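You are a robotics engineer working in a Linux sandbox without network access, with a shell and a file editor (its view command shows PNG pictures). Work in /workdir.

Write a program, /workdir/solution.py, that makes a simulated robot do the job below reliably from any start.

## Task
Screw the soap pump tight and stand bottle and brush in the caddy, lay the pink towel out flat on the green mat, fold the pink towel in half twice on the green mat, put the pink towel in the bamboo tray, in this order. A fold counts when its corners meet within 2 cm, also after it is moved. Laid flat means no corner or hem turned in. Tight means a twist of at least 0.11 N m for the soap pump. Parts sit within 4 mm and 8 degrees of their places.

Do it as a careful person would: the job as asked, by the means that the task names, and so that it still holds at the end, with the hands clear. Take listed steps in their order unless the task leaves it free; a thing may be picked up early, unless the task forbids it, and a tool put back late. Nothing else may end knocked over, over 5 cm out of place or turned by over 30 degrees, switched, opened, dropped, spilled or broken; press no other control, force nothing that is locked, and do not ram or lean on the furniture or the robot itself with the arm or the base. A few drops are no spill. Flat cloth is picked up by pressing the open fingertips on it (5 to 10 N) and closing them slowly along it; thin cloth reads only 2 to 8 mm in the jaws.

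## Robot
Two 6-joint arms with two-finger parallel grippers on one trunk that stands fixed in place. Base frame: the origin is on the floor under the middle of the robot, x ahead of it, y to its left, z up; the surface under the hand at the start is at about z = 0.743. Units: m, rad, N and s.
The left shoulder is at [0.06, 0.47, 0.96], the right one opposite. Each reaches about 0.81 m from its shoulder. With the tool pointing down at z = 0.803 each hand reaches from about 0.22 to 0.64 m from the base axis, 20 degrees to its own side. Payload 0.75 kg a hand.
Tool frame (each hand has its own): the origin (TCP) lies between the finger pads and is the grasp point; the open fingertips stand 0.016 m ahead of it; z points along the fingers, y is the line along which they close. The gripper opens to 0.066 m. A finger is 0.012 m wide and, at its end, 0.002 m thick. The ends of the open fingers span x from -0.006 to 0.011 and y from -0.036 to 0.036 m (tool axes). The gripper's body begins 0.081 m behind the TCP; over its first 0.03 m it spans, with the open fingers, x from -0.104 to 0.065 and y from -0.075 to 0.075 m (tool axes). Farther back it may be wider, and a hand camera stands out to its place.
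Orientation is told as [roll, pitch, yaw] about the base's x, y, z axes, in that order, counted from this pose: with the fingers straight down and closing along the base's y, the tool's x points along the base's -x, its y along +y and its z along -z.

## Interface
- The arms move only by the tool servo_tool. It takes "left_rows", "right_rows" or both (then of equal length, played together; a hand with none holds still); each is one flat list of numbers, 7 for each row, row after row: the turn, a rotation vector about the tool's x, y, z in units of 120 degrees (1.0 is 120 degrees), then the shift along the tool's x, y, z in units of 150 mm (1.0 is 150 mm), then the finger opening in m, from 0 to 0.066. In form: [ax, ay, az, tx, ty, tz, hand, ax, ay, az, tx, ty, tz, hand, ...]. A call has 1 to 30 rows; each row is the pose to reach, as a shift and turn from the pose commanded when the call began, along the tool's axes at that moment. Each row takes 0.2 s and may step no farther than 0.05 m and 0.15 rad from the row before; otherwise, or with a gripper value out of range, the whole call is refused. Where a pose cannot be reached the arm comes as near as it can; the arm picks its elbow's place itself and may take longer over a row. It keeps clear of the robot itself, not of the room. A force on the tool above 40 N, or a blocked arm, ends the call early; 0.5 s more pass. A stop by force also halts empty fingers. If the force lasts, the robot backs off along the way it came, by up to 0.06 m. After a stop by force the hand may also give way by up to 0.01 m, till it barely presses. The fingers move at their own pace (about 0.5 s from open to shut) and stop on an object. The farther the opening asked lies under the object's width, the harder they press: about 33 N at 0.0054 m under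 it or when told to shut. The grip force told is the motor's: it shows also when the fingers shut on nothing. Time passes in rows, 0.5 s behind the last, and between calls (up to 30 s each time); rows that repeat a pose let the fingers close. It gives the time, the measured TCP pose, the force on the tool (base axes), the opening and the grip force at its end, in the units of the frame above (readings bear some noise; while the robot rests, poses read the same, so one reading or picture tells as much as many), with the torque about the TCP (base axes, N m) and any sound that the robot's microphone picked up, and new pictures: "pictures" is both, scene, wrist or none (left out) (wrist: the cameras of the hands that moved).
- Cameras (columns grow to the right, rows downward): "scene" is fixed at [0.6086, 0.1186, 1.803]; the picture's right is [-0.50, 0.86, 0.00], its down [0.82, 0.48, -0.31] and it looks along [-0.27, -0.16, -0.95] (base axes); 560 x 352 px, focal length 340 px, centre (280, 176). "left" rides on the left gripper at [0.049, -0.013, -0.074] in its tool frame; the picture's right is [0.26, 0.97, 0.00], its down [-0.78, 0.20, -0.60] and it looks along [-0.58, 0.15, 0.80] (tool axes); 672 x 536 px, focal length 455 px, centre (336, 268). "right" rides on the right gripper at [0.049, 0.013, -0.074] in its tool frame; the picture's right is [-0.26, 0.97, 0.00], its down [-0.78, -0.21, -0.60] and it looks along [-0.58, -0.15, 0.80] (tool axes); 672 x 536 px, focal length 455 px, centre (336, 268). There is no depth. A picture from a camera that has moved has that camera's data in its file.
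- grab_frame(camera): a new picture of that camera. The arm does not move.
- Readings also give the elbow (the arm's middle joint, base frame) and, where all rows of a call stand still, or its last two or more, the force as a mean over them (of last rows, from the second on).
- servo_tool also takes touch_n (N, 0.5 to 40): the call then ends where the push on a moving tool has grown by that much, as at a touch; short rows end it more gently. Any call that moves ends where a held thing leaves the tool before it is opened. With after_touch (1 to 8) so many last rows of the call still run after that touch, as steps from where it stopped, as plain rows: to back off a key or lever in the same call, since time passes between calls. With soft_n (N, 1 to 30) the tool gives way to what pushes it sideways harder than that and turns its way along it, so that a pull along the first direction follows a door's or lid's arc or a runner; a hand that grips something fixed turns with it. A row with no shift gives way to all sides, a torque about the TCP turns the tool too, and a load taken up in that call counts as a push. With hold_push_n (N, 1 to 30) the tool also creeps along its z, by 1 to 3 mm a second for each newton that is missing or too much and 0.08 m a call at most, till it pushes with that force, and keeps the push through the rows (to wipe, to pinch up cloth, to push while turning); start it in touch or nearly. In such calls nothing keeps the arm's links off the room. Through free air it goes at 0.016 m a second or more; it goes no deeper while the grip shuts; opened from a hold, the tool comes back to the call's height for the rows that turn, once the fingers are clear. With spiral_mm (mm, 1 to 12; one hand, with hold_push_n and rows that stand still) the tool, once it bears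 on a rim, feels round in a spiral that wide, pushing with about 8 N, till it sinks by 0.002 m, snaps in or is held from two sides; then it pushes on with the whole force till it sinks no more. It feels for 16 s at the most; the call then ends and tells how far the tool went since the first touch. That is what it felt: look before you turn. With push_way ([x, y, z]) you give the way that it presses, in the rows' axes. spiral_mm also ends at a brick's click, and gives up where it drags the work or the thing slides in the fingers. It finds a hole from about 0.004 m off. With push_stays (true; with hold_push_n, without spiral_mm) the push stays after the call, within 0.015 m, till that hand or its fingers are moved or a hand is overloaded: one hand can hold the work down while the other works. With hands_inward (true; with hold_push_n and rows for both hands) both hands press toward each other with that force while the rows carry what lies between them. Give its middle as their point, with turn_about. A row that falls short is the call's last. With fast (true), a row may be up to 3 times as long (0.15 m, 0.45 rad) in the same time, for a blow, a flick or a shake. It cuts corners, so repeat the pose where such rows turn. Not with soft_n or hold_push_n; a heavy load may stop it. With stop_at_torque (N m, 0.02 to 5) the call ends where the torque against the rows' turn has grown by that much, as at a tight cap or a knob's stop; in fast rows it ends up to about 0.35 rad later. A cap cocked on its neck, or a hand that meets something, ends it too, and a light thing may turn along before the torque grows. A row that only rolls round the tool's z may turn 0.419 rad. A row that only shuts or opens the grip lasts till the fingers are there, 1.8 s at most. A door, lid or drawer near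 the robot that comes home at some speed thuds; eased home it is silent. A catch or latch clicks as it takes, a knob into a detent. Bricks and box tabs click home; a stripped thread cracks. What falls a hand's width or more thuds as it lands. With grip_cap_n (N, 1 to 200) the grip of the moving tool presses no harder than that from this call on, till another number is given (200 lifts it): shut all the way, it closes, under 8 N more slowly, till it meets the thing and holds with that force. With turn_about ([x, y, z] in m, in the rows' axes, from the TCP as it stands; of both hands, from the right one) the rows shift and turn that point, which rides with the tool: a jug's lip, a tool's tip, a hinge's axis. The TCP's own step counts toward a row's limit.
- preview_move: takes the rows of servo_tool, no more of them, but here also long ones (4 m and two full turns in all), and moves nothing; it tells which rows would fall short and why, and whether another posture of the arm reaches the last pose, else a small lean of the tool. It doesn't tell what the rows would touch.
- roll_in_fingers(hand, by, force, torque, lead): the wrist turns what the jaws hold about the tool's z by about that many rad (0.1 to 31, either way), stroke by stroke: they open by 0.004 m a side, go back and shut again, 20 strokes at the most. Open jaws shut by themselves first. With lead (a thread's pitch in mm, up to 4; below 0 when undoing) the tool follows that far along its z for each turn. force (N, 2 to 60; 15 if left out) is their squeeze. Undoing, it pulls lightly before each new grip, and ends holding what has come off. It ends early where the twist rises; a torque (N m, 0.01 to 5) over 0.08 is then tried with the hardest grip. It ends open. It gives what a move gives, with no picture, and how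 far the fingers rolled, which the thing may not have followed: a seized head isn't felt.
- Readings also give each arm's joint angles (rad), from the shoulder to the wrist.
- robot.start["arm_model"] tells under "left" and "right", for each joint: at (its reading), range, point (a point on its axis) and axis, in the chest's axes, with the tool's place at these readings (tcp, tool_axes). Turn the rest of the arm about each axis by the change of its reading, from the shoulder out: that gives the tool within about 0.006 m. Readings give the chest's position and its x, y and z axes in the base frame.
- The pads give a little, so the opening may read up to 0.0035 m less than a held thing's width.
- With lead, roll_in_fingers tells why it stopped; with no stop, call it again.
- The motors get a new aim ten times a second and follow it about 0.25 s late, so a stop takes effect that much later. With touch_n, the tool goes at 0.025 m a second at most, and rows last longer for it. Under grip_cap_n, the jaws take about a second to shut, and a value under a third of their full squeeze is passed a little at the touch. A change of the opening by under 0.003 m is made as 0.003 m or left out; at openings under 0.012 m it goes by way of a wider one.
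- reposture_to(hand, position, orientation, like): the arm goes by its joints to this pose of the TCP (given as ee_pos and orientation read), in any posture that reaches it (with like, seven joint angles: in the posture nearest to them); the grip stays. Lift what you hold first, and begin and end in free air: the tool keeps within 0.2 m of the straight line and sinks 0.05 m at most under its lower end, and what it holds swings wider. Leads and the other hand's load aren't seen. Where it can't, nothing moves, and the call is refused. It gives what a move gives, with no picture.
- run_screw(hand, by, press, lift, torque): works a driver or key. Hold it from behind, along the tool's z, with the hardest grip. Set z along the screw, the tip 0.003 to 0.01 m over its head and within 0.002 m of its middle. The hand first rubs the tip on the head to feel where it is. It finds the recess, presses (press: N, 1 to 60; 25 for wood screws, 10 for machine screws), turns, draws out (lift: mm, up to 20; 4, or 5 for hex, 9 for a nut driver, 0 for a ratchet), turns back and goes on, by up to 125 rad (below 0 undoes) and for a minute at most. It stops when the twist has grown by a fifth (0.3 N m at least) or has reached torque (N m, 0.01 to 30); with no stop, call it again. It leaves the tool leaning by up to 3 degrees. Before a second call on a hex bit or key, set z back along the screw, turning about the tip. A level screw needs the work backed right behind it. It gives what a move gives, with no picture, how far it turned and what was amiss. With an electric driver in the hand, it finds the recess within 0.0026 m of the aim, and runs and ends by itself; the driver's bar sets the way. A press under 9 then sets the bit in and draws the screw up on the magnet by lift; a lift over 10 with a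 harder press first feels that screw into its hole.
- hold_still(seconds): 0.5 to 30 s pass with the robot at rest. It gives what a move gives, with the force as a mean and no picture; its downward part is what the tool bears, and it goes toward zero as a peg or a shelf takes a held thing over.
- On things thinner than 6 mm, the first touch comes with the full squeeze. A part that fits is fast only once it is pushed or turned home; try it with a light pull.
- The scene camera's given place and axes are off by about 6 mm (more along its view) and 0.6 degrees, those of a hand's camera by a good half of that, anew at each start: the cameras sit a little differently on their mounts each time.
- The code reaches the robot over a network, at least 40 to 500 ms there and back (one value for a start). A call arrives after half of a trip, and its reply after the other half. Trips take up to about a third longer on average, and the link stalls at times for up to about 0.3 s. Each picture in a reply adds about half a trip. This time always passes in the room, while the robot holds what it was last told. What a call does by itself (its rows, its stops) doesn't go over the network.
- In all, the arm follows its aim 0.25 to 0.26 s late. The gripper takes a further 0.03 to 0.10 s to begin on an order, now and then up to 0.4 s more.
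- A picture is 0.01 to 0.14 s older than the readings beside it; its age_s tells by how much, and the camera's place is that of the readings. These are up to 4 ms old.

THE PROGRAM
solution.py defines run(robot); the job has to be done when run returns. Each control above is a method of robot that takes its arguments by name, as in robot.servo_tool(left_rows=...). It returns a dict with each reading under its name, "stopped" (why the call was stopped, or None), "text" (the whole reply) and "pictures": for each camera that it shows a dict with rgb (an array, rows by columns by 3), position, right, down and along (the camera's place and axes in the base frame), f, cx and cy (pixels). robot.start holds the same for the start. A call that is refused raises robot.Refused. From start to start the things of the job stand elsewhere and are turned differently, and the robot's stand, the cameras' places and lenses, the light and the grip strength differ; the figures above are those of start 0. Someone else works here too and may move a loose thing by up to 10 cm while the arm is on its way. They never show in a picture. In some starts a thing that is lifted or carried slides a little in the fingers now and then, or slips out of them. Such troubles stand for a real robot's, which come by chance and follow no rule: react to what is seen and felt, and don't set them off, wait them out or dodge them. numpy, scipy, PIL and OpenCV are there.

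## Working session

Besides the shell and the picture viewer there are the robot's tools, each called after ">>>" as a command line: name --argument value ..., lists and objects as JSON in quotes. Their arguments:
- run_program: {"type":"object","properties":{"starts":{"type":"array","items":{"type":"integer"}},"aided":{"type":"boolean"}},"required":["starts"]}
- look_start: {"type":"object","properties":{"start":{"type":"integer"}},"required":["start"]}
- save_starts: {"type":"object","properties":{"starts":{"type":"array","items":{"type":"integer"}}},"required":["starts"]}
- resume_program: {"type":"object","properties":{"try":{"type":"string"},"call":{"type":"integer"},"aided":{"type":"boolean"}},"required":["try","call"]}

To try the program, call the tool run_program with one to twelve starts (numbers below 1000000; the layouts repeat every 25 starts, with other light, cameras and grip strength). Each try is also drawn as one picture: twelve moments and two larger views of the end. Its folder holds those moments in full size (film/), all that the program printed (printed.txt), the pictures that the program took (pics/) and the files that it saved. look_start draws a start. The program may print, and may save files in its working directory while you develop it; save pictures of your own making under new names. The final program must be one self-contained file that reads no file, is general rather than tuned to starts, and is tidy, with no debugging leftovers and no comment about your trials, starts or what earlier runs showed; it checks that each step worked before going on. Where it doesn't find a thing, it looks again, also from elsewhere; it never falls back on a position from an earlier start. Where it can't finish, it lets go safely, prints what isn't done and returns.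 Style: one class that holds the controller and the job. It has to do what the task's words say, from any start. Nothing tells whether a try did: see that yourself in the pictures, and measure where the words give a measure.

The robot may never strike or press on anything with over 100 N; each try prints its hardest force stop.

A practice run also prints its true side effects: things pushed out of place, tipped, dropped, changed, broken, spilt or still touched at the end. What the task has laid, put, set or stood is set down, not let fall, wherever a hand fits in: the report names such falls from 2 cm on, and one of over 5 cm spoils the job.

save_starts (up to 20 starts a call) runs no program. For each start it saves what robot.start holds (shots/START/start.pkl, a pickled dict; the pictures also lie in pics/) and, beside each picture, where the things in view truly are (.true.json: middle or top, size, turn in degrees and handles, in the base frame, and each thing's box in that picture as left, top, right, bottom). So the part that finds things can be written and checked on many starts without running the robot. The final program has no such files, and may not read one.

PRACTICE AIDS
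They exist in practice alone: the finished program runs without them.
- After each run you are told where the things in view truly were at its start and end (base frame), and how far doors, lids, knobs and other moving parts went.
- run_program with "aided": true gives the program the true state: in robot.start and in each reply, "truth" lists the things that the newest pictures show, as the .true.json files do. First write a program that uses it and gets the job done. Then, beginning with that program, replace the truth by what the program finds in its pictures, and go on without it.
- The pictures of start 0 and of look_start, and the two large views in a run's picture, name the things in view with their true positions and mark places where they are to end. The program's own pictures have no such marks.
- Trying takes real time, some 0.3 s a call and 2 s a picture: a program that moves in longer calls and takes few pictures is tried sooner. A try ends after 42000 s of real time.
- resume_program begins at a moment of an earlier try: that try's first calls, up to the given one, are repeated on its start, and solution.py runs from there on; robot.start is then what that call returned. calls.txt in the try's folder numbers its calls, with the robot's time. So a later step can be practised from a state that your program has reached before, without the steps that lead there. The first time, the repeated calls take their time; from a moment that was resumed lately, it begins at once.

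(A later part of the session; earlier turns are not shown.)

```bash
cd /workdir/dev; cat src/j_motion.py
```

```text
class Job:
    """The controller of both arms, and the steps of the job."""

    def __init__(self, robot):
        self.robot = robot
        self.reading = robot.start
        self.arm = {hand: self.describe_arm(hand) for hand in HANDS}
        self.white = {}
        self.scene_error = np.zeros(6)
        self.mat = None
        self.things = {}
        self.held = None
        self.cargo = None
        self.retrying = False
        self.laid_by = -1
        self.steps_done = 0

    def describe_arm(self, hand):
        start, side = self.robot.start, SIDE[hand]
        links = arm_links(start["arm_model"][hand], np.array(start["chest position"]))
        joints = np.delete(start[hand + "_joint angles"], 2)
        right, along = unit(np.array([0.2558 * side, 0.9667, 0])), unit(np.array([-0.577, 0.1526 * side, 0.8024]))
        picture = start["pictures"][hand]
        camera = SimpleNamespace(position=np.array([0.0485, -0.013 * side, -0.074]),
                                 axes=np.c_[right, np.cross(along, right), along], f=picture["f"],
                                 centre=np.array([picture["cx"], picture["cy"]]) - 0.5)
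        return SimpleNamespace(links=links, camera=camera, offset=np.zeros(6), goal=joints, command=joints,
                               way=np.zeros(6), bias=np.zeros((2, 6)), sure=False, opening=start[hand + "_grip_width"])

    # ------------------------------------------------------------ where the arms are

    def read_joints(self, hand):
        """Joint angles as the motors tell them, refined by the more finely resolved pose reading."""
        rough = np.delete(self.reading[hand + "_joint angles"], 2)
        axes = Rotation.from_euler("xyz", self.reading[hand + "_orientation"]).as_matrix() @ DOWNWARD
        fine = inverse(self.arm[hand].links, np.array(self.reading[hand + "_ee_pos"]), axes, rough, -0.1)
        return fine if fine is not None and np.abs(fine - rough).max() < 0.006 else rough

    def joints(self, hand):
        return self.read_joints(hand) + self.arm[hand].offset

    def pose(self, hand):
        return forward(self.arm[hand].links, self.joints(hand))

    def goal(self, hand):
        return forward(self.arm[hand].links, self.arm[hand].goal)

    def width(self, hand):
        return self.reading[hand + "_grip_width"]

    def solve(self, hand, position, axes, near=None, margin=0.11):
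        arm = self.arm[hand]
        return inverse(arm.links, position, axes, arm.goal if near is None else near, margin)

    def posture(self, hand, position, axes):
        """The joint angles for a pose with the wrist bent the usual way."""
        joints = self.solve(hand, position, axes, PARK_POSTURE)
        if joints is None:
            raise RuntimeError(f"the {hand} hand cannot reach {np.round(position, 3)}")
        return joints

    def outward(self, hand, point):
        return heading(point - self.arm[hand].links.shoulder)

    def within_reach(self, hand, position, axes):
        links = self.arm[hand].links
        slack = links.upper + links.fore - norm(position - links.hand * axes[:, 2] - links.shoulder)
        return slack > 0.015 and self.solve(hand, position, axes) is not None

    # ------------------------------------------------------------ moving

    def line(self, hand, position, axes=None, step=0.035, start=None):
        """Joint angles along a straight line to a pose."""
        joints = self.arm[hand].goal if start is None else start
        origin, first = forward(self.arm[hand].links, joints)
        swing = np.zeros(3) if axes is None else turn_of(axes @ first.T)
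        count = 1 + int(max(norm(position - origin) / step, norm(swing) / (3.5 * step)))
        path = []
        for share in np.arange(1, count + 1) / count:
            joints = self.solve(hand, origin + share * (position - origin), turn(share * swing) @ first, joints, 0.06)
            if joints is None:
                raise RuntimeError(f"the {hand} hand cannot reach {np.round(position, 3)}")
            path.append(joints)
        return path

    def arc(self, hand, joints, step=0.04, start=None):
        """Joint angles along a straight line in joint space."""
        first = self.arm[hand].goal if start is None else start
        poses = [forward(self.arm[hand].links, first + share * (joints - first)) for share in np.linspace(0, 1, 9)]
        pace = max(max(norm(b[0] - a[0]) / step, norm(turn_of(b[1] @ a[1].T)) / (3.4 * step))
                   for a, b in zip(poses, poses[1:]))
        count = 1 + int(max(8 * pace, np.abs(joints - first).max() / 0.25))
        return list(first + np.arange(1, count + 1)[:, None] / count * (joints - first))

    def commands(self, hand, path):
        """The joint commands that make the sagging, sticking joints follow a path."""
        arm = self.arm[hand]
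        previous, way, result = self.joints(hand), arm.way, []
        for joints in path:
            way = np.clip(way + (joints - previous) / 0.004, -1, 1)
            sag, band = sag_and_friction(arm.links, joints)
            bias = arm.bias[0] * (1 - way) / 2 + arm.bias[1] * (1 + way) / 2
            result.append(np.clip(joints - arm.offset - sag + way * band - bias,
                                  arm.links.limits[:, 0] + 0.01, arm.links.limits[:, 1] - 0.01))
            previous = joints
        arm.way = way
        return result

    def follow(self, paths, openings=None, free=True, **options):
        """Plays joint paths of one or both hands together. Returns why the robot stopped, if it did."""
        count = max(len(path) for path in paths.values())
        tracks = {}
        for hand, path in paths.items():
            arm = self.arm[hand]
            path = list(path) + [path[-1]] * (count - len(path))
            wanted = np.broadcast_to((openings or {}).get(hand, arm.opening), count)
            tracks[hand] = np.c_[[arm.command] + self.commands(hand, path), np.r_[wanted[0], wanted]]
            arm.goal, arm.opening = path[-1], float(wanted[-1])
        stopped = self.play(tracks, **options)
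        for hand in paths:
            arm = self.arm[hand]
            if stopped or "hold_push_n" in options or "soft_n" in options:
                arm.goal = self.joints(hand)
            elif free:
                error = np.clip(self.joints(hand) - arm.goal, -0.03, 0.03) * (np.abs(arm.way) == 1)
                arm.bias = np.clip(arm.bias + error * np.where([arm.way < 0, arm.way > 0], 1.0, 0.4), -0.05, 0.05)
        return stopped

    def play(self, tracks, turn_limit=0.145, **options):
        """Sends tracks of joint commands and openings, split into steps and calls that the robot accepts."""
        pieces = 1
        for hand, track in tracks.items():
            poses = [forward(self.arm[hand].links, row[:6]) for row in track]
            pieces = np.maximum(pieces, [1 + int(max(norm(b[0] - a[0]) / 0.048, norm(turn_of(b[1] @ a[1].T)) / turn_limit))
                                         for a, b in zip(poses, poses[1:])])
        times = np.concatenate([k + np.arange(1, n + 1) / n for k, n in enumerate(pieces)])
        for first in range(0, len(times), 30):
            sent, rows = {}, {}
            for hand, track in tracks.items():
                arm = self.arm[hand]
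                sent[hand] = np.array([np.interp(times[first:first + 30], np.arange(len(track)), column)
                                       for column in track.T]).T
                origin, frame = forward(arm.links, arm.command)
                rows[hand + "_rows"] = []
                for row in sent[hand]:
                    position, axes = forward(arm.links, row[:6])
                    rows[hand + "_rows"] += np.r_[turn_of(frame.T @ axes) / np.radians(120),
                                                  (position - origin) @ frame / 0.15, np.clip(row[6], 0, OPEN)].tolist()
            self.reading = self.robot.servo_tool(**rows, **options)
            stopped = self.reading["stopped"] or ("out of reach" if "out of reach" in self.reading["text"] else None)
            for hand in tracks:
                self.track_command(hand, sent[hand][:, :6], stopped, options)
            if stopped:
                return stopped
        return None

    def track_command(self, hand, sent, stopped, options):
        """Works out what the arm is now commanded to, also where a call ended early or gave way."""
        arm = self.arm[hand]
        yielded = "hold_push_n" in options or "soft_n" in options
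        if not stopped and not yielded:
            arm.command = sent[-1]
            return
        joints = self.read_joints(hand)
        neutral = joints - sag_and_friction(arm.links, joints)[0]
        command = sent[-1]
        if stopped:
            track = np.vstack([arm.command, sent])
            dense = np.vstack([np.linspace(a, b, 20) for a, b in zip(track, track[1:])])
            command = dense[np.argmin(norm((dense - neutral) * [1, 1, 1, 0.3, 0.3, 0.3]))]
        if yielded:
            position, axes = forward(arm.links, neutral)
            position = position + axes[:, 2] * (0.009 + options.get("hold_push_n", 0) / 1400)
            estimate = inverse(arm.links, position, forward(arm.links, command)[1], command, -0.1)
            command = neutral if estimate is None else estimate
        arm.command, arm.way, arm.bias, arm.sure = command, np.zeros(6), arm.bias - arm.bias.mean(0), False

    def resync(self, hand):
        """In free air, makes the arm's command exactly what the controller takes it to be."""
        arm = self.arm[hand]
        position, axes = forward(arm.links, arm.command)
        try:
            self.reading = self.robot.reposture_to(
                hand=hand, position=position.tolist(), like=np.insert(arm.command, 2, 0).tolist(),
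                orientation=Rotation.from_matrix(axes @ DOWNWARD).as_euler("xyz").tolist())
        except self.robot.Refused:
            return
        arm.bias, arm.sure = arm.bias - arm.bias.mean(0), True

    def move(self, hand, position, axes=None, opening=None, step=0.035, **options):
        return self.follow({hand: self.line(hand, position, axes, step)},
                           None if opening is None else {hand: opening}, **options)

    def swing(self, hand, position, axes, opening=None):
        """Goes to a pose through free air by the shortest way of the joints."""
        joints = self.posture(hand, position, axes)
        for _ in range(2):
            stopped = self.follow({hand: self.arc(hand, joints)}, None if opening is None else {hand: opening})
            if self.arm[hand].sure:
                break
            self.resync(hand)
        return stopped

    def travel(self, hand, position, axes, opening=None):
        """Goes to a pose over the top of whatever stands on the table."""
        here, frame = self.goal(hand)
        if norm((position - here)[:2]) < 0.03 and norm(turn_of(axes @ frame.T)) < 0.3 and self.arm[hand].sure:
            return self.move(hand, position, axes, opening)
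        if here[2] < SAFE_Z - 0.01:
            self.move(hand, self.pulled_in(hand, at_height(here, SAFE_Z), frame), step=0.045)
        self.swing(hand, self.pulled_in(hand, at_height(position, max(position[2], SAFE_Z)), axes), axes, opening)
        if position[2] < SAFE_Z:
            self.move(hand, position)

    def pulled_in(self, hand, position, axes):
        """A position, brought nearer to the shoulder if it is out of reach."""
        for pull in np.arange(0, 0.15, 0.005):
            nearer = position - pull * level(self.outward(hand, position))
            if self.within_reach(hand, nearer, axes):
                return nearer
        return position

    def settle(self, hand, sideways=0.001, upright=0.003, tries=6):
        """Nudges the command until the tool really stands at its goal."""
        for _ in range(tries):
            error = self.pose(hand)[0] - self.goal(hand)[0]
            if norm(error[:2]) < sideways and abs(error[2]) < upright:
                return
            self.follow({hand: [self.arm[hand].goal]})

    def set_fingers(self, hand, opening, rows=3, **options):
        """Moves the fingers and leaves the arm's command as it is."""
        arm = self.arm[hand]
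        arm.opening = opening
        self.play({hand: np.tile(np.r_[arm.command, opening], (rows + 1, 1))}, **options)
        if "hold_push_n" in options:
            arm.goal = self.joints(hand)
        return self.width(hand)

    def roll(self, hand, angle, pace=0.38, **options):
        """Turns only the last joint, clockwise as the hand sees it. Returns the angle turned, and any stop."""
        arm = self.arm[hand]
        sense, before = arm.links.sense[5], self.read_joints(hand)[5]
        track = np.tile(np.r_[arm.command, arm.opening], (2 + int(abs(angle) / pace), 1))
        track[:, 5] += np.linspace(0, angle * sense, len(track))
        stopped = self.play({hand: track}, 0.41, **options)
        arm.goal = np.r_[arm.goal[:5], self.joints(hand)[5]]
        return (self.read_joints(hand)[5] - before) * sense, stopped

    def roll_room(self, hand):
        """How far the last joint can still be turned back (negative) and on."""
        arm = self.arm[hand]
        return np.sort((arm.links.limits[5] + [0.12, -0.12] - arm.command[5]) * arm.links.sense[5])

    def park(self, *hands):
        for _ in range(2):
            if not self.follow({hand: self.arc(hand, PARK_POSTURE) for hand in hands}):
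                return
            for hand in hands:
                self.resync(hand)

    # ------------------------------------------------------------ cameras

    def hand_view(self, hand, joints):
        camera = self.arm[hand].camera
        position, axes = forward(self.arm[hand].links, joints)
        return SimpleNamespace(position=position + axes @ camera.position, axes=axes @ camera.axes,
                               f=camera.f, centre=camera.centre, name=hand)

    def look(self, name):
        """A new picture with its camera's corrected place."""
        reply = self.robot.grab_frame(camera=name)
        self.reading = {**self.reading, **reply}
        picture = reply["pictures"][name]
        if name == "scene":
            view = SimpleNamespace(position=np.array(picture["position"]), f=picture["f"], name=name,
                                   axes=np.c_[picture["right"], picture["down"], picture["along"]],
                                   centre=np.array([picture["cx"], picture["cy"]]) - 0.5)
            view = shifted(view, self.scene_error)
        else:
            view = self.hand_view(name, self.joints(name))
            view.opening, view.mount = self.width(name), self.arm[name].camera
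        view.rgb, view.white = picture["rgb"], self.white.get(name)
        return view

    def calibrate(self):
        """Finds the mat, the cameras' true places and the joints' zero errors from the mat's edges."""
        for hand in HANDS:
            self.resync(hand)
        self.follow({hand: self.line(hand, at_height(self.goal(hand)[0], 1.05)) for hand in HANDS},
                    dict.fromkeys(HANDS, OPEN))
        shots = {hand: [] for hand in HANDS}
        for posture in SURVEY_POSTURES:
            self.follow({hand: self.arc(hand, posture) + [posture] for hand in HANDS})
            for hand in HANDS:
                rgb = self.look(hand).rgb
                shots[hand].append((self.read_joints(hand), rgb, *mat_border(rgb, 5)))
        self.park(*HANDS)
        scene = self.look("scene")
        border, table = mat_border(scene.rgb, 3)
        if len(border) < 30:
            raise RuntimeError("the green mat is not in view")
        self.white["scene"] = np.median(table, 0)
        for hand in HANDS:
            table = np.vstack([shot[3] for shot in shots[hand]])
            self.white[hand] = np.median(table, 0)
            mean = np.mean([shot[1][..., 1] for shot in shots[hand]], 0, dtype=np.float32)
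            self.arm[hand].camera = fit_mount(self.arm[hand].camera, cv2.GaussianBlur(mean, (0, 0), 1))
        self.fit_arms(shots, scene, border)

    def fit_arms(self, shots, scene, border):
        flat = on_plane(scene, border, MAT_Z)[:, :2]
        middle, size, angle = cv2.minAreaRect(flat.astype(np.float32))
        first = np.r_[middle, wrap(np.radians(angle) + (size[0] > size[1]) * np.pi / 2, np.pi)]
        cameras = {hand: self.arm[hand].camera for hand in HANDS}
        spread = np.r_[[0.05] * 3, [0.008] * 3, [0.01] * 3,
                       ([0.02, 0.008, 0.008, 0.03, 0.03, 0.04] + [0.0003] * 3 + [0.002] * 3) * 2]

        def misfit(x):
            mat = first + x[:3]
            parts = [x / spread * 3, border_misfit(shifted(scene, x[3:9]), border, mat)]
            for hand, own in zip(HANDS, x[9:].reshape(2, 12)):
                self.arm[hand].camera = shifted(cameras[hand], own[6:])
                parts += [border_misfit(self.hand_view(hand, joints + own[:6]), pixels[::2], mat)
                          for joints, _, pixels, _ in shots[hand]]
            return np.concatenate(parts)

        def robust(x, scale):
            values = misfit(x)
            seen = values[len(x):]
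            return np.r_[values[:len(x)], np.sign(seen) * scale * np.sqrt(np.log1p((seen / scale) ** 2))]

        x = np.zeros(len(spread))
        for scale in (20, 5, 1.5):
            x = least_squares(robust, x, args=(scale,), x_scale=spread, max_nfev=12).x
        if np.median(np.abs(misfit(x))) > 1.5:
            raise RuntimeError("the cameras do not agree on where the mat is")
        self.mat, self.scene_error = first + x[:3], x[3:9]
        for hand, own in zip(HANDS, x[9:].reshape(2, 12)):
            self.arm[hand].offset = own[:6]
            self.arm[hand].goal = self.arm[hand].goal + own[:6]
```

```bash
cd /workdir/dev; cat src/b_things.py
```

```text
# ---------------------------------------------------------------- the small things in pictures

def lathed(*rings, middle=(0.0, 0.0)):
    """Points of a convex round body, from rings of (radius, height) in millimetres."""
    around = np.array([level(angle) for angle in np.linspace(0, 2 * np.pi, 24, endpoint=False)])
    return np.vstack([radius * around + [*middle, height] for radius, height in rings]) / 1000


def rounded_box(half_x, half_y, radius, bottom, top, x=0.0):
    return np.vstack([lathed((radius, bottom), (radius, top), middle=(x + i * (half_x - radius), k * (half_y - radius)))
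                      for i in (-1, 1) for k in (-1, 1)])


def black(bright, red, blue):
    neutral = (np.abs(red) < 0.14) & (np.abs(red + blue - 0.04) < 0.2)
    return [neutral & (bright < limit) for limit in (0.3, 0.4, 0.5, 0.62, 0.76, 0.92)]


def slate(bright, red, blue):
    neutral = (np.abs(red) < 0.16) & (np.abs(red + blue - 0.06) < 0.18)
    return [neutral & (bright * np.exp(4 * (red - blue)) < limit) for limit in (0.36, 0.45, 0.55, 0.66, 0.78, 0.92)]


def amber(bright, red, blue):
    return [(red - blue > 2 * limit) & (red > limit) & (blue < -0.03) & (bright < 0.9) for limit in (0.13, 0.2, 0.28)]


def wooden(bright, red, blue):
    return [(red - blue > limit) & (red > 0.08) & (red < 0.34) & (red + blue < 0) & (bright > 0.45) for limit in (0.3, 0.42)]


def bamboo(bright, red, blue):
    return [(red - blue > limit) & (red > 0.05) & (red + blue < 0.05) & (bright > 0.15) for limit in (0.3, 0.42, 0.54)]


def resting(height, tilt, roll, count, period=2 * np.pi):
    """The poses in which a thing can rest on the table, turned in so many steps."""
    return [(height * UP, about_z(period * k / count) @ about_y(tilt) @ about_z(roll)) for k in range(count)]


def shape_of(name, parts, masks, contrast, poses, columns, width=0.0, bulk=(), holes=(), cover=(), waist=()):
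    """A thing as convex parts, with how its colour stands out, and the poses in which it rests (and may fall).

    Columns (middle, radius) enclose it; bulk is more of it in other colours; cover may hide the parts.
    While it lies, it is gripped at its waist (place along its axis, width)."""
    return SimpleNamespace(name=name, parts=parts, masks=masks, contrast=contrast, poses=poses, columns=columns,
                           width=width, bulk=list(bulk), holes=holes, cover=list(cover), waist=waist,
                           middle=np.vstack(parts).mean(0))


FOOT, LABEL = lathed((25, 0), (25, 35)), lathed((27, 33), (27, 74))
SHOULDER = lathed((25, 69), (25, 78), (22.8, 85.5), (17.2, 90.5), (12, 94))
BOTTLE = shape_of("soap bottle", [SHOULDER, lathed((10, 90), (10, 108))], amber, [0.8, -1, -0.2],
                  [resting(0, 0, 0, 1), resting(0.025, np.pi / 2, 0, 30)],
                  [([0, 0, 0.025], 0.026), ([0, 0, 0.068], 0.026), ([0, 0, 0.096], 0.013)], 0.049,
                  [lathed((26, 0), (26, 85), (12, 108))], waist=(0.055, 0.049))
DISPENSER = shape_of("soap bottle with its pump", [SHOULDER], amber, BOTTLE.contrast, BOTTLE.poses,
                     BOTTLE.columns + [([0, 0, 0.112], 0.028)], 0.031, BOTTLE.bulk + [lathed((17, 90), (17, 140))],
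                     cover=[lathed((17, 93), (17, 116), (11, 138))], waist=(0.06, 0.049))
BRUSH = shape_of("brush", [lathed((18.5, 22), (18.5, 34)), lathed((8, 36), (13.5, 48), (15, 56), (13.4, 62), (7, 66))],
                 wooden, [1, 0, -1], [resting(0, 0, 0, 1), resting(0.019, np.pi / 2, 0, 24)],
                 [([0, 0, 0.018], 0.02), ([0, 0, 0.047], 0.02)], 0.029, [lathed((20, 0), (20, 34))], waist=(0.028, 0.037))
PUMP = shape_of("soap pump", [lathed((15.7, 0), (15.7, 17), (13.5, 21)), lathed((4.5, 20), (4.5, 36)),
                              lathed((9.7, 33.7), (9.7, 42.8)), rounded_box(13.4, 3, 1, 36.8, 41.8, 13.4)],
                black, [0, -1, 0], [resting(0, 0, 0, 12) + resting(0.0195, 1.79, 1.32, 18) + resting(0.0195, 1.79, -1.32, 18)],
                [([0, 0, 0.012], 0.02), ([0.012, 0, 0.035], 0.016)], 0.031, waist=(0.012, 0.031))
ROUND_PUMP = shape_of("pump without its nozzle", PUMP.parts[:-1], black, PUMP.contrast, [], [])
CADDY = shape_of("caddy", [rounded_box(68, 34, 12, 0, 34)], slate, [-2.2, 0, 1.2], [resting(0, 0, 0, 15, np.pi)],
                 [([x, 0, -0.004], 0.04) for x in (-0.036, 0, 0.036)],
                 holes=[lathed((26, 33.5), middle=(30, 0)), lathed((20, 33.5), middle=(-36, 0))])
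IN_HOLE = [lathed((26.5, 30), (26.5, 93), (17, 102), (17, 124), (11, 146), middle=(30, 0))]
FILLED = shape_of("caddy with the bottle", CADDY.parts, slate, CADDY.contrast, [resting(0, 0, 0, 30)],
                  CADDY.columns + [([0.03, 0, 0.12], 0.028)], bulk=IN_HOLE, holes=CADDY.holes[1:], cover=IN_HOLE)
TRAY = shape_of("tray", [rounded_box(145, 105, 4, 0, 22)], bamboo, [1, 0, -1], [resting(0, 0, 0, 36, np.pi)], [])
SHAPES = {shape.name: shape for shape in (CADDY, FILLED, BOTTLE, DISPENSER, BRUSH, PUMP, TRAY)}
HOLES = {DISPENSER.name: np.array([0.030, 0, 0.034]), BRUSH.name: np.array([-0.036, 0, 0.034])}
NECK = np.array([0, 0, 0.108])
SCREWED = np.array([0, 0, 0.096])   # the pump's lower rim over the bottle's foot
COLLAR_GRIP = 0.0215        # of the TCP over the pump's lower rim
# How far a fit may stray from a pose (shift and turn): seen from afar, from close by, and in the fingers.
ON_TABLE = np.array([0.008, 0.008, 0.0008, 0.003, 0.003, 0.2])
CLOSE_BY = np.array([0.008, 0.008, 0.004, 0.003, 0.003, 0.1])
IN_HAND = np.array([0.003, 0.003, 0.003, 0.006, 0.006, 0.06])


def placed(pose, points):
    return pose[0] + points @ pose[1].T


def in_frame(frame, pose):
    return (pose[0] - frame[0]) @ frame[1], frame[1].T @ pose[1]


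def compose(frame, pose):
    return placed(frame, pose[0]), frame[1] @ pose[1]


def alike(first, second, distance, angle):
    return norm(first[0] - second[0]) < distance and norm(turn_of(first[1].T @ second[1])) < angle


def stands(pose):
    return pose[1][2, 2] > 0.7


def standing_spot(shape):
    return BOTTLE_SPOT if shape.masks is amber else STANDING_SPOT


def lying_height(shape):
    return shape.poses[-1][-1][0][2]


def parts_in_view(shape, pose):
    """The parts that show in a thing's own colour, and those that cover them. A lying bottle shows its foot too."""
    if shape.masks is amber and not stands(pose):
        return shape.parts + [FOOT], shape.cover + [LABEL]
    return shape.parts, shape.cover


def gripper_points(opening):
    """Points on the fingers, the body and the camera of a gripper (tool axes)."""
    fingers = [[x, side * (opening / 2 + y), TIP - h] for h in np.arange(0, 0.095, 0.012) for side in (1, -1)
               for x in (-0.003 - 0.37 * h, 0.009 + 0.2 * h) for y in (0, 0.002 + 0.42 * h)]
    body = [[x, y, z] for x in np.linspace(-0.104, 0.065, 8) for y in np.linspace(-0.075, 0.075, 7) for z in (-0.081, -0.13)]
    return np.array(fingers + body + [[x, y, -0.062] for x in (0.04, 0.065) for y in (-0.03, 0, 0.03)])


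def hulls(view, parts):
    """For each convex part, the points that make its outline in a picture, and their pixels."""
    for part in parts:
        pixels = project(view, part).astype(np.float32)
        order = cv2.convexHull(pixels, returnPoints=False)[:, 0]
        yield part[order], pixels[order]


def silhouette(view, parts):
    mask = np.zeros(view.rgb.shape[:2], np.uint8)
    for _, pixels in hulls(view, parts):
        cv2.fillConvexPoly(mask, np.int32(np.clip(pixels, -2000, 2000) * 8), 1, shift=3)
    return mask > 0


def contour(view, parts):
    """Points along the outline of a body, and the outward direction of each in the picture."""
    shapes, points, normals = list(hulls(view, parts)), [], []
    for corners, pixels in shapes:
        corners, pixels = np.vstack([corners, corners[:1]]), np.vstack([pixels, pixels[:1]])
        steps = np.diff(pixels, axis=0)
        marks = np.r_[0, np.cumsum(norm(steps))]
        along = np.arange(0.5, marks[-1], max(2.5, marks[-1] / 120))
        edge = np.searchsorted(marks, along) - 1
        spots = corners[edge] + (corners[edge + 1] - corners[edge]) * ((along - marks[edge]) / norm(steps)[edge])[:, None]
        outward = unit(steps[edge])[:, ::-1] * [1, -1]
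        free = [all(cv2.pointPolygonTest(hull, tuple(pixel), False) < 0 for _, hull in shapes)
                for pixel in project(view, spots) + 2 * outward]
        points.append(spots[free])
        normals.append(outward[free])
    return np.vstack(points), np.vstack(normals)


def fit_outline(view, shape, pose, spread, hidden=False, reach=0.008):
    """Moves a shape's pose until its outline lies on the edges in a picture.

    Returns the pose and the share of the visible outline that met an edge."""
    image = np.log(cv2.GaussianBlur(view.rgb.astype(np.float32), (0, 0), 0.8) + 8) @ np.float32(shape.contrast)
    parts, cover = parts_in_view(shape, pose)
    hidden = (finger_mask(view) | hidden | silhouette(view, [placed(pose, part) for part in cover])).astype(np.float32)
    centre, axes, change = placed(pose, shape.middle), pose[1], np.zeros(6)

    def moved(x):
        turned = turn(x[3:]) @ axes
        return centre + x[:3] - turned @ shape.middle, turned

    for reach in np.maximum(np.array([reach, reach / 2, 0.002, 0.001]) * view.f / norm(centre - view.position), 2):
        groups = [parts] + [[hole] for hole in shape.holes]
        points, normals = map(np.vstack, zip(*(contour(view, [placed(pose, part) for part in group]) for group in groups)))
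        pixels, steps = project(view, points), np.arange(-reach - 1, reach + 1.1, 0.5)
        across = pixels[:, None] + normals[:, None] * steps[:, None]
        fall = -(np.gradient(sample(image, across), axis=1) * (sample(hidden, across) == 0))[:, 1:-1]
        visible = within(image, pixels, 4) & (sample(hidden, pixels) == 0)
        good = visible & (fall.max(1) > 0.015)
        found = pixels + normals * (steps[1] + 0.5 * peak_places(fall))[:, None]
        local = (points - pose[0]) @ pose[1]

        def misfit(x):
            return np.sum((project(view, placed(moved(x), local)) - found) * normals, 1)[good]

        def robust(x):
            values = 3 * misfit(x) / reach
            return np.r_[5 * x / spread, np.sign(values) * reach / 3 * np.sqrt(np.log1p(values ** 2))]

        change = least_squares(robust, change, x_scale=spread, max_nfev=12).x
        pose = moved(change)
    return pose, np.sum(np.abs(misfit(change)) < reach) / max(visible.sum(), 0.3 * len(points))


def ground_height(mat, point):
    return MAT_Z if np.all(np.abs(((point - at_height(mat, 0)) @ about_z(mat[2]))[:2]) < MAT_HALF) else TABLE_Z


def centroid(mask):
    moments = cv2.moments(mask.view(np.uint8), True)
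    return np.array([moments["m10"], moments["m01"]]) / max(moments["m00"], 1)


def showing(view, shape, pose):
    """The pixels in which a thing shows its own colour."""
    parts, cover = (silhouette(view, [placed(pose, part) for part in group]) for group in parts_in_view(shape, pose))
    return parts & ~cover


def match_blob(view, shape, poses, blob, visible, mat):
    """These resting poses, moved so that a thing's silhouette lies on a blob, each after its overlap with it."""
    pixel, area, options = centroid(blob), np.count_nonzero(blob), []
    middle = np.vstack(parts_in_view(shape, poses[0])[0]).mean(0)
    for origin, axes in poses:
        height = placed((origin, axes), middle)[2]
        height += ground_height(mat, on_plane(view, pixel, TABLE_Z + height))
        spot = on_plane(view, pixel, height)
        drawn = showing(view, shape, (spot - axes @ middle, axes)) & visible
        on_table = 0.2 < spot[0] < 0.84 and (-0.6 if shape is TRAY else -0.27) < spot[1] < 0.62
        if not (on_table and 0.4 < np.count_nonzero(drawn) / area < 2.5):
            break
        pose = on_plane(view, 2 * pixel - centroid(drawn), height) - axes @ middle, axes
        drawn = showing(view, shape, pose) & visible
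        options.append((np.count_nonzero(drawn & blob) / np.count_nonzero(drawn | blob), pose))
    return options


def best_matches(matches, least):
    """The four matches that overlap most, among those that differ from each other."""
    chosen = []
    for overlap, pose in sorted(matches, key=lambda match: -match[0]):
        if overlap > least and len(chosen) < 4 and not any(alike(pose, other, 0.004, 0.4) for _, other in chosen):
            chosen.append((overlap, pose))
    return chosen


def find(view, shape, mat, hidden=False, fallen=False):
    """The pose of a thing that rests on the table in a picture, or None. The label parts a fallen bottle's colour."""
    visible, options = ~(finger_mask(view) | hidden), []
    bright, red, blue = colours(view.rgb, view.white, 0.7)
    for poses in shape.poses[:1 + fallen]:
        parted, matches = shape.masks is amber and not stands(poses[0]), []
        for mask in shape.masks(bright, red, blue):
            found = map(silhouette_of, blobs(opened(mask & visible, 3 if view.name == "scene" else 5), 25)[:12])
            found = [blob for blob in found if shape.masks is not amber or np.median(red[blob]) > 0.3]
            joined = (np.any(pieces, 0) for count in (2, 3) for pieces in combinations(found[:4], count))
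            for blob in joined if parted else found:
                matches += match_blob(view, shape, poses, blob, visible, mat)
        options += best_matches(matches, 0.45 if parted else 0.55)
    if shape is CADDY:
        options += [(overlap, (pose[0], pose[1] @ about_z(np.pi))) for overlap, pose in options]
    fits = [(overlap, *fit_outline(view, shape, pose, ON_TABLE, hidden)) for overlap, pose in options]
    _, pose, quality = max(fits, key=lambda fit: fit[0] + 2 * fit[2], default=(0, None, 0))
    find.fits = fits  #dev
    return pose if quality > 0.6 else None


def silhouette_of(blob):
    return cv2.fillPoly(np.zeros(blob.shape, np.uint8), [np.int32(outline(blob))], 1) > 0


def facing_nozzle(view, foot):
    """The axes of an upright pump, from where the colour of its head reaches out beyond its round parts."""
    foot = fit_outline(view, ROUND_PUMP, (foot, np.eye(3)), CLOSE_BY / 2, reach=0.004)[0][0]
    bright, red, blue = colours(view.rgb, view.white)
    image = np.dstack([np.log(bright), 4 * red, 4 * blue])
    difference = image - np.median(sample(image, project(view, foot + lathed((5, 42.8)))), 0)
    body = silhouette(view, [foot + part * [1.13, 1.13, 1] for part in ROUND_PUMP.parts + [lathed((15.7, -4), (15.7, 0))]])
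    likeness = np.clip(0.6 - norm(np.maximum(difference, [0, -9, -9])), -0.1, 0.3) * ~(finger_mask(view) | body)
    frames = [about_z(angle) for angle in np.radians(np.arange(0, 360, 8))]
    scores = [likeness[silhouette(view, [placed((foot, axes), PUMP.parts[-1])])].sum() for axes in frames]
    return frames[np.argmax(gaussian_filter1d(scores, 1.0, mode="wrap"))]
```

```bash
cd /workdir/dev; cat src/p_towel.py | head -300
```

```text
    # ------------------------------------------------------------ holding cloth

    def fingertip(self, hand):
        position, axes = self.goal(hand)
        return position + axes @ FINGERTIP

    def spin(self, hand):
        """How far the hand is rolled against the plane of its arm."""
        arm = self.arm[hand]
        return -arm.goal[5] * arm.links.sense[5] - arm.goal[3] * arm.links.sense[3] * np.cos(arm.goal[4])

    def unleaned(self, hand):
        """The tool's axes as they are turned now, but with the fingers straight down."""
        axes = self.goal(hand)[1]
        return turn(turn_between(axes[:, 2], -UP)) @ axes

    def reaching(self, hand, tip, axes):
        """These tool axes, swung outward just enough for the fingertips to reach a point."""
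        hinge = level(self.outward(hand, tip) - np.pi / 2)
        for lean in np.radians(np.arange(0, 120, 3)):
            leaned = turn(lean * hinge) @ axes
            if self.within_reach(hand, tip - leaned @ FINGERTIP, leaned):
                return leaned
        raise RuntimeError(f"the {hand} hand cannot reach {np.round(tip, 3)}")

    def pinch_axes(self, hand, tip, closing, freedom=0.0, roll=0.0, margin=0.016):
        """A tool that closes about along a heading; roll lowers the finger that lies toward that heading."""
        out = self.outward(hand, tip)
        options = sorted(((lean, off, flip) for lean in np.radians(np.arange(-20, 53, 4)) for flip in (0, np.pi)
                          for off in np.linspace(-freedom, freedom, 7 if freedom else 1)),
                         key=lambda option: abs(option[0]) + 0.7 * abs(option[1]) + 0.1 * option[2])
        for margin, roll in ((margin, roll), (margin / 2, roll), (0.003, roll), (0.003, roll / 2), (0.0, 0.0)):
            for lean, off, flip in options:
                yaw = out + wrap(closing + off - np.pi / 2 - out, np.pi)
                axes = turn(roll * level(closing + off + np.pi / 2)) @ tool_axes(yaw + flip, lean, yaw)
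                if abs(wrap(yaw + flip - out)) < 2.2 and all(
                        self.has_room(tip + 0.012 * UP + shift * level(closing) - axes @ FINGERTIP, axes, 0.0, None, margin, hand)
                        for shift in (-0.012, 0.012)):
                    return axes
        raise RuntimeError(f"the {hand} hand cannot reach {np.round(tip, 3)}")

    def trace(self, tips, axes=None, step=0.03, **options):
        """Leads the fingertips of one or both hands through lists of points, in step with each other."""
        legs = {hand: [] for hand in tips}
        for hand, points in tips.items():
            joints = self.arm[hand].goal
            for point, frame in zip(points, axes[hand] if axes else [self.unleaned(hand)] * len(points)):
                frame = self.reaching(hand, point, frame)
                leg = np.array([joints] + self.line(hand, point - frame @ FINGERTIP, frame, step / 3, joints))
                legs[hand].append(leg)
                joints = leg[-1]
        counts = [round(max(max(1, (len(leg) - 1) * max(1 / 3, np.abs(np.diff(leg, axis=0)).max() / 0.28)) for leg in both))
                  for both in zip(*legs.values())]
        return self.follow({hand: [row for leg, count in zip(legs[hand], counts) for row in resampled(leg, count)]
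                            for hand in tips}, **options)

    def carry_cloth(self, tips, axes=None, step=0.04):
        stopped = self.trace(tips, axes, step)
        if not all(self.holds_cloth(hand) for hand in tips):
            raise RuntimeError("the towel slipped from the fingers")
        if stopped:
            raise RuntimeError("the towel could not be moved")

    def come_over(self, grips):
        """Brings open hands through free air to above their grips."""
        paths = {}
        for hand, grip in grips.items():
            top = at_height(grip.middles[0], SAFE_Z)
            frame = self.reaching(hand, top, grip.axes)
            paths[hand] = self.arc(hand, self.posture(hand, top - frame @ FINGERTIP, frame))
        self.follow(paths, dict.fromkeys(grips, OPEN))
        for hand in grips:
            if not self.arm[hand].sure:
                self.resync(hand)

    def rise(self, *hands):
        self.trace({hand: [at_height(self.fingertip(hand), max(SAFE_Z, self.fingertip(hand)[2]))] for hand in hands},
                   {hand: [self.goal(hand)[1]] for hand in hands}, 0.045)

    def turn_down(self, tips):
        """Brings hands that may hold the towel to points, the fingers down, by the shortest way of the joints."""
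        ends = {}
        for hand, tip in tips.items():
            axes = self.reaching(hand, tip, self.unleaned(hand))
            ends[hand] = self.posture(hand, tip - axes @ FINGERTIP, axes)
        count = max(len(self.arc(hand, end)) for hand, end in ends.items())
        return self.follow({hand: resampled(np.array([self.arm[hand].goal, end]), count) for hand, end in ends.items()})

    def slide_fingers(self, middles, opening, **options):
        """Moves the fingers steadily to an opening while their middle goes through points, one for each row."""
        paths, openings = {}, {}
        for hand, points in middles.items():
            arm, axes = self.arm[hand], self.reaching(hand, points[-1], self.goal(hand)[1])
            paths[hand] = [self.line(hand, point - axes @ FINGERTIP, axes)[-1] for point in [*points, points[-1], points[-1]]]
            openings[hand] = np.r_[np.linspace(arm.opening, opening, len(points) + 1)[1:], opening, opening]
        return self.follow(paths, openings, free=False, **options)

    def press(self, tips, axes, firm):
        """Lowers the fingertips toward points until they press on something.

        Returns how much higher they have to aim to keep a share of that pressure."""
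        give = {hand: PRESS * np.clip((norm((tip - self.arm[hand].links.shoulder)[:2]) / 0.52) ** 2, 0.65, 1.2)
                for hand, tip in tips.items()}
        rise = {hand: -give[hand] for hand in tips}
        for _ in range(4):
            stopped = self.trace({hand: [tip + rise[hand] * UP] for hand, tip in tips.items()},
                                 {hand: [frame] for hand, frame in axes.items()}, 0.008, free=False)
            if stopped:
                return {hand: self.fingertip(hand)[2] - tip[2] - firm * give[hand] for hand, tip in tips.items()}
            errors = {hand: self.pose(hand)[0][2] - self.goal(hand)[0][2] - give[hand] for hand in tips}
            self.say("press", mm(list(errors.values())), "rise", mm(list(rise.values())), [mm(self.pose(hand)[0] - self.goal(hand)[0]).tolist() for hand in tips])
            rise = {hand: rise[hand] + errors[hand] for hand in tips}
            if all(errors[hand] > -0.35 * give[hand] for hand in tips):
                break
        return {hand: rise[hand] + (1 - firm) * give[hand] for hand in tips}

    def shut(self, hands, rows, force):
        """Closes the fingers steadily while the arms stand still."""
        tracks = {hand: np.c_[np.tile(self.arm[hand].command, (rows + 3, 1)),
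                              np.r_[np.linspace(self.arm[hand].opening, 0, rows + 1), 0, 0]] for hand in hands}
        for hand in hands:
            self.arm[hand].opening = 0.0
        self.play(tracks, grip_cap_n=force)

    def pinch(self, grips, force=200):
        """Presses the open fingertips on the cloth, closes them along it, and lifts them a little."""
        axes = {hand: grip.axes for hand, grip in grips.items()}
        span = max(grip.span for grip in grips.values())
        self.trace({hand: grip.middles[0] + np.outer([0.04, 0.015], UP) for hand, grip in grips.items()},
                   {hand: [axes[hand]] * 2 for hand in grips}, openings=dict.fromkeys(grips, span))
        rise = self.press({hand: grip.middles[0] for hand, grip in grips.items()}, axes, max(grip.firm for grip in grips.values()))
        sweeps = any(len(grip.middles) > 2 for grip in grips.values())
        stopped = self.slide_fingers({hand: grip.middles[1:] + rise[hand] * UP for hand, grip in grips.items()},
                                     0.0 if sweeps else span, grip_cap_n=200)
        if stopped or not sweeps:
            self.shut(grips, 3 if sweeps else 9, force)
        self.say("drift", [mm(placed(self.pose(h), FINGERTIP) - g.middles[-1]).tolist() for h, g in grips.items()]); self.mark("shut")
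        self.trace({hand: [self.fingertip(hand) + grip.lift] for hand, grip in grips.items()},
                   {hand: [axes[hand]] for hand in grips}, 0.015, free=False)
        for hand in grips:
            if not self.arm[hand].sure:
                self.resync(hand)
        self.say("width", [float(mm(self.width(hand))) for hand in grips]); self.mark("lifted")
        return all(self.holds_cloth(hand) for hand in grips)

    def top_grip(self, hand, point, closing, freedom, layers):
        """A grip in which both fingers gather the cloth between them."""
        axes = self.pinch_axes(hand, at_height(point, MAT_Z), closing, freedom)
        point = at_height(point, MAT_Z + layers * LAYER + 0.005 * abs(axes[2, 0]))
        return SimpleNamespace(middles=np.array([point, point]), axes=axes, span=0.054, lift=0.03 * UP, firm=1.0)

    def edge_grip(self, hand, edge, outward, span=0.058, roll=0.06, layer=1, freedom=0.0):
        """A grip in which one finger rests on a layer of the cloth while the other sweeps its edge up against it."""
        edge, height = at_height(edge, MAT_Z), layer * LAYER - 0.0005
        axes = self.pinch_axes(hand, edge - 0.035 * outward, heading(outward), freedom, roll)
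        across = axes[:, 1] * np.sign(axes[:, 1] @ outward)
        inner = at_height(edge + 0.009 * unit(at_height(across, 0)) - span * across, MAT_Z + 0.005 * abs(axes[2, 0]))
        middles = [inner + opening / 2 * across + max(height, -opening * across[2]) * UP for opening in np.linspace(span, 0, 11)]
        return SimpleNamespace(middles=np.array(middles), axes=axes, span=span, lift=0.03 * (UP - outward), firm=1.0)

    def holds_cloth(self, hand):
        return 0.0001 < self.width(hand) < 0.03

    def lay_down(self, ends, way, drop, axes=None):
        """Lifts the held cloth, which hangs down by a drop, and lays it down behind the hands as they go one way to their ends."""
        axes = axes or {hand: self.unleaned(hand) for hand in ends}
        starts = {hand: at_height(end - (drop + 0.055) * way, MAT_Z + drop + 0.02) for hand, end in ends.items()}
        self.carry_cloth({hand: [at_height(self.fingertip(hand), start[2] + 0.03), start + 0.035 * UP, start]
                          for hand, start in starts.items()}, {hand: [self.unleaned(hand), axes[hand], axes[hand]] for hand in ends})
        self.tw()
        self.carry_cloth({hand: [starts[hand] + 0.07 * way - 0.04 * UP, end - 0.03 * way + 0.02 * UP, end]
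                          for hand, end in ends.items()}, {hand: [axes[hand]] * 3 for hand in ends}, 0.025)
        self.tw()

    def release_cloth(self, ways, opening, stroke=0.0):
        """Opens the hands so that the finger on one side moves away and the other follows by a stroke, and lifts them."""
        across = {hand: at_height(self.goal(hand)[1][:, 1], 0) for hand in ways}
        shifts = np.linspace(0, opening / 2 + stroke, 6)[1:, None]
        self.slide_fingers({hand: self.fingertip(hand) + shifts * np.sign(across[hand] @ way) * across[hand]
                            for hand, way in ways.items()}, opening)
        self.rise(*ways)

    def viewpoint(self, hand, target, distance, slant, bearing=None):
        """The tool's pose from which its camera looks at a target, as steeply as the arm allows."""
        camera = self.arm[hand].camera
        bearing = self.outward(hand, target) if bearing is None else bearing
        for slant in np.arange(slant, 1.7, 0.05):
            ahead, axes = tool_axes(bearing, slant)[:, 2], tool_axes(bearing, slant - 0.62)
            axes = turn(turn_between(axes @ camera.axes[:, 2], ahead)) @ axes
            position = target - distance * ahead - axes @ camera.position
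            if self.within_reach(hand, position, axes):
                return position, axes
        raise RuntimeError(f"the {hand} hand cannot look at {np.round(target, 3)}")

    def watch(self, hand, target, distance, slant=0.4, bearing=None):
        self.travel(hand, *self.viewpoint(hand, target, distance, slant, bearing), OPEN)
        return self.look(hand)

    def inspect(self, spots):
        """For each hand, a picture of its spot from straight above."""
        self.follow({hand: self.arc(hand, self.posture(hand, *self.viewpoint(hand, at_height(spot, MAT_Z), 0.3, 0.0, 0.0)))
                     for hand, spot in spots.items()}, dict.fromkeys(spots, OPEN))
        return {hand: self.look(hand) for hand in spots}

    def on_mat(self, x, y, z=0.0):
        return at_height(self.mat, MAT_Z) + about_z(self.mat[2]) @ [x, y, z]

    def survey(self, layers=1):
        """The towel as the scene camera shows it with the arms out of the way."""
        self.park(*HANDS)
        sheet = sheet_of(cloth_map([self.look("scene")], MAT_Z + LAYER * (layers + 1) / 4)[0])
        self.say("sheet", mm(sheet.middle), mm(sheet.size), "area %.3f" % (sheet.area / TOWEL.prod()), np.round([corner_angle(sheet, c) for c in sheet.corners], 2), [has_open_edge(sheet, s) for s in (-1, 1)], lies_flat(sheet)); self.tw()
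        return sheet

    # ------------------------------------------------------------ spreading the towel

    def grab_heap(self, sheet):
        """Takes a heap by the tip that sticks out most, a folded towel by its open corner. Returns the hand that holds it."""
        middle, folded = sheet.points.mean(0), sheet.area > 0.85 * sheet.size.prod()
        hand = "left" if middle[1] > 0.05 else "right"
        for attempt in range(4):
            cloth = cloth_map([self.watch(hand, middle, 0.42)], MAT_Z + 0.008)[0]
            if attempt == 0 and folded:
                tip, inward = cloth_tip(cloth, level(np.radians(-45 if middle[1] < self.mat[1] - 0.28 else -135)))
                place = tip + 0.042 * inward, heading(inward) + np.pi / 2, 0.6, min(TOWEL.prod() / sheet.area, 4)
            elif attempt == 0:
                points = GRID[cloth]
                far = points[np.argmax(norm(points - points.mean(0)))]
                tip, inward = cloth_tip(cloth, unit(far - points.mean(0)), far)
                place = tip + 0.028 * inward, heading(inward) + np.pi / 2, 0.6, 1
            else:
                depth = cv2.distanceTransform(cloth.astype(np.uint8), cv2.DIST_L2, 5) * CELL
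                points = GRID[depth > min(0.01 + 0.015 * attempt + 0.035 * folded, 0.8 * depth.max())]
                point = points[np.argmin(norm(points - [0.4, 0.2 * SIDE[hand], 0]))]
                place = point, self.outward(hand, point) + np.pi / 2, 0.4, min(TOWEL.prod() / sheet.area, 4)
            self.say("heap", attempt, mm(place[0]))
            try:
                grip = self.top_grip(hand, *place)
            except RuntimeError:
                continue
            if self.pinch({hand: grip}):
                return hand
        raise RuntimeError("the towel could not be picked up")

    def take_lowest_corner(self, holder, taker, bite):
        """Lifts the towel clear by one hand, and the other takes its lowest corner from below. Returns how far down that hung."""
        side = SIDE[holder]
        below = np.array([0.38, 0.1 * side, 0.99])
        self.carry_cloth({holder: [at_height(below, 1.08), at_height(below, 1.45)]}, step=0.045)
        for aside in (0.0, -0.5, 0.4):
            view = self.watch(taker, below, 0.38, 1.5, 1.65 * side)
            if pink_mask(view).sum() < 4000:
                self.carry_cloth({holder: [at_height(below, 1.3)]})
                view = self.look(taker)
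            first, plumb = lowest_ray(view), (self.fingertip(holder), UP)
            tip = meeting_point([first, plumb], [1, 0.01])
            axes = tool_axes(self.outward(taker, tip) + aside * side, np.pi / 2)
            self.swing(taker, tip - 0.03 * UP - 0.16 * axes[:, 2], axes)
            tip = meeting_point([first, plumb, lowest_ray(self.look(taker))], [1, 0.01, 3])
            self.move(taker, tip - 0.015 * UP - 0.075 * axes[:, 2], step=0.025)
            view = self.look(taker)
            tip = meeting_point([first, plumb, lowest_ray(view)], [1, 0.01, 3])
            aim = hanging_middle(view, tip, axes[:, 2], bite) + 0.004 * axes[:, 2] - PAD_X * axes[:, 0]
            self.say("tip", mm(tip), mm(aim - tip)); self.tw()
            path = self.line(taker, aim - 0.015 * UP, step=0.025)
            self.follow({taker: path + path[-1:] + self.line(taker, aim + bite * UP, step=0.014, start=path[-1])})
            self.set_fingers(taker, 0.0, 4, grip_cap_n=200)
            self.say("length", int(1000 * norm(tip - plumb[0])), "width", mm(self.width(taker))); self.tw()
            if self.width(taker) > 0.001:
                return norm(tip - plumb[0])
            self.move(taker, tip - 0.13 * axes[:, 2], opening=OPEN)
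        raise RuntimeError("the towel's corner could not be taken")

    def take_diagonal(self, sheet):
        """Passes the towel from hand to hand until they hold opposite corners. Returns the span that makes it taut."""
        holder, span = self.grab_heap(sheet), 0.465
        for enough, bite in ((0.49, 0.024), (0.455, 0.024), (0.45, 0.024), (1.0, 0.06), (1.0, 0.024), (0.45, 0.024), (0.43, 0.024)):
            taker, side = HANDS[holder == "left"], SIDE[holder]
            length = self.take_lowest_corner(holder, taker, bite)
            if length > 0.37:
                self.carry_cloth({holder: [self.fingertip(holder) + [0, 0.04 * side, -0.09]]})
            else:
                self.carry_cloth({holder: [self.fingertip(taker) + length * np.array([0, 0.65 * side, 0.5])]})
                self.set_fingers(holder, OPEN)
            stopped = self.turn_down({hand: np.array([0.36, 0.15 * SIDE[hand], 1.1]) for hand in HANDS})
            if stopped or not self.holds_cloth(taker):
                raise RuntimeError("the towel slipped from the fingers")
            if length > enough and self.holds_cloth(holder):
                return span
            self.set_fingers(holder, OPEN)
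            holder, span = taker, 0.487
        raise RuntimeError("the towel's corners were not found")

    def lay_out(self, side, span, height, drop, axes=None):
        """Lays the towel on the mat by the corners of a long edge, which ends on the near (-1) or far (1) side."""
        ahead = np.clip(0.4 - self.mat[0], -0.02, 0.02) + side * (drop - TOWEL[0] / 2)
        self.lay_down({hand: self.on_mat(ahead, SIDE[hand] * span / 2 - 0.019, height) for hand in HANDS},
                      side * level(self.mat[2]), drop, axes)
        self.release_cloth({hand: np.array([side, 0.5 * SIDE[hand], 0]) for hand in HANDS}, 0.04, 0.02)
```

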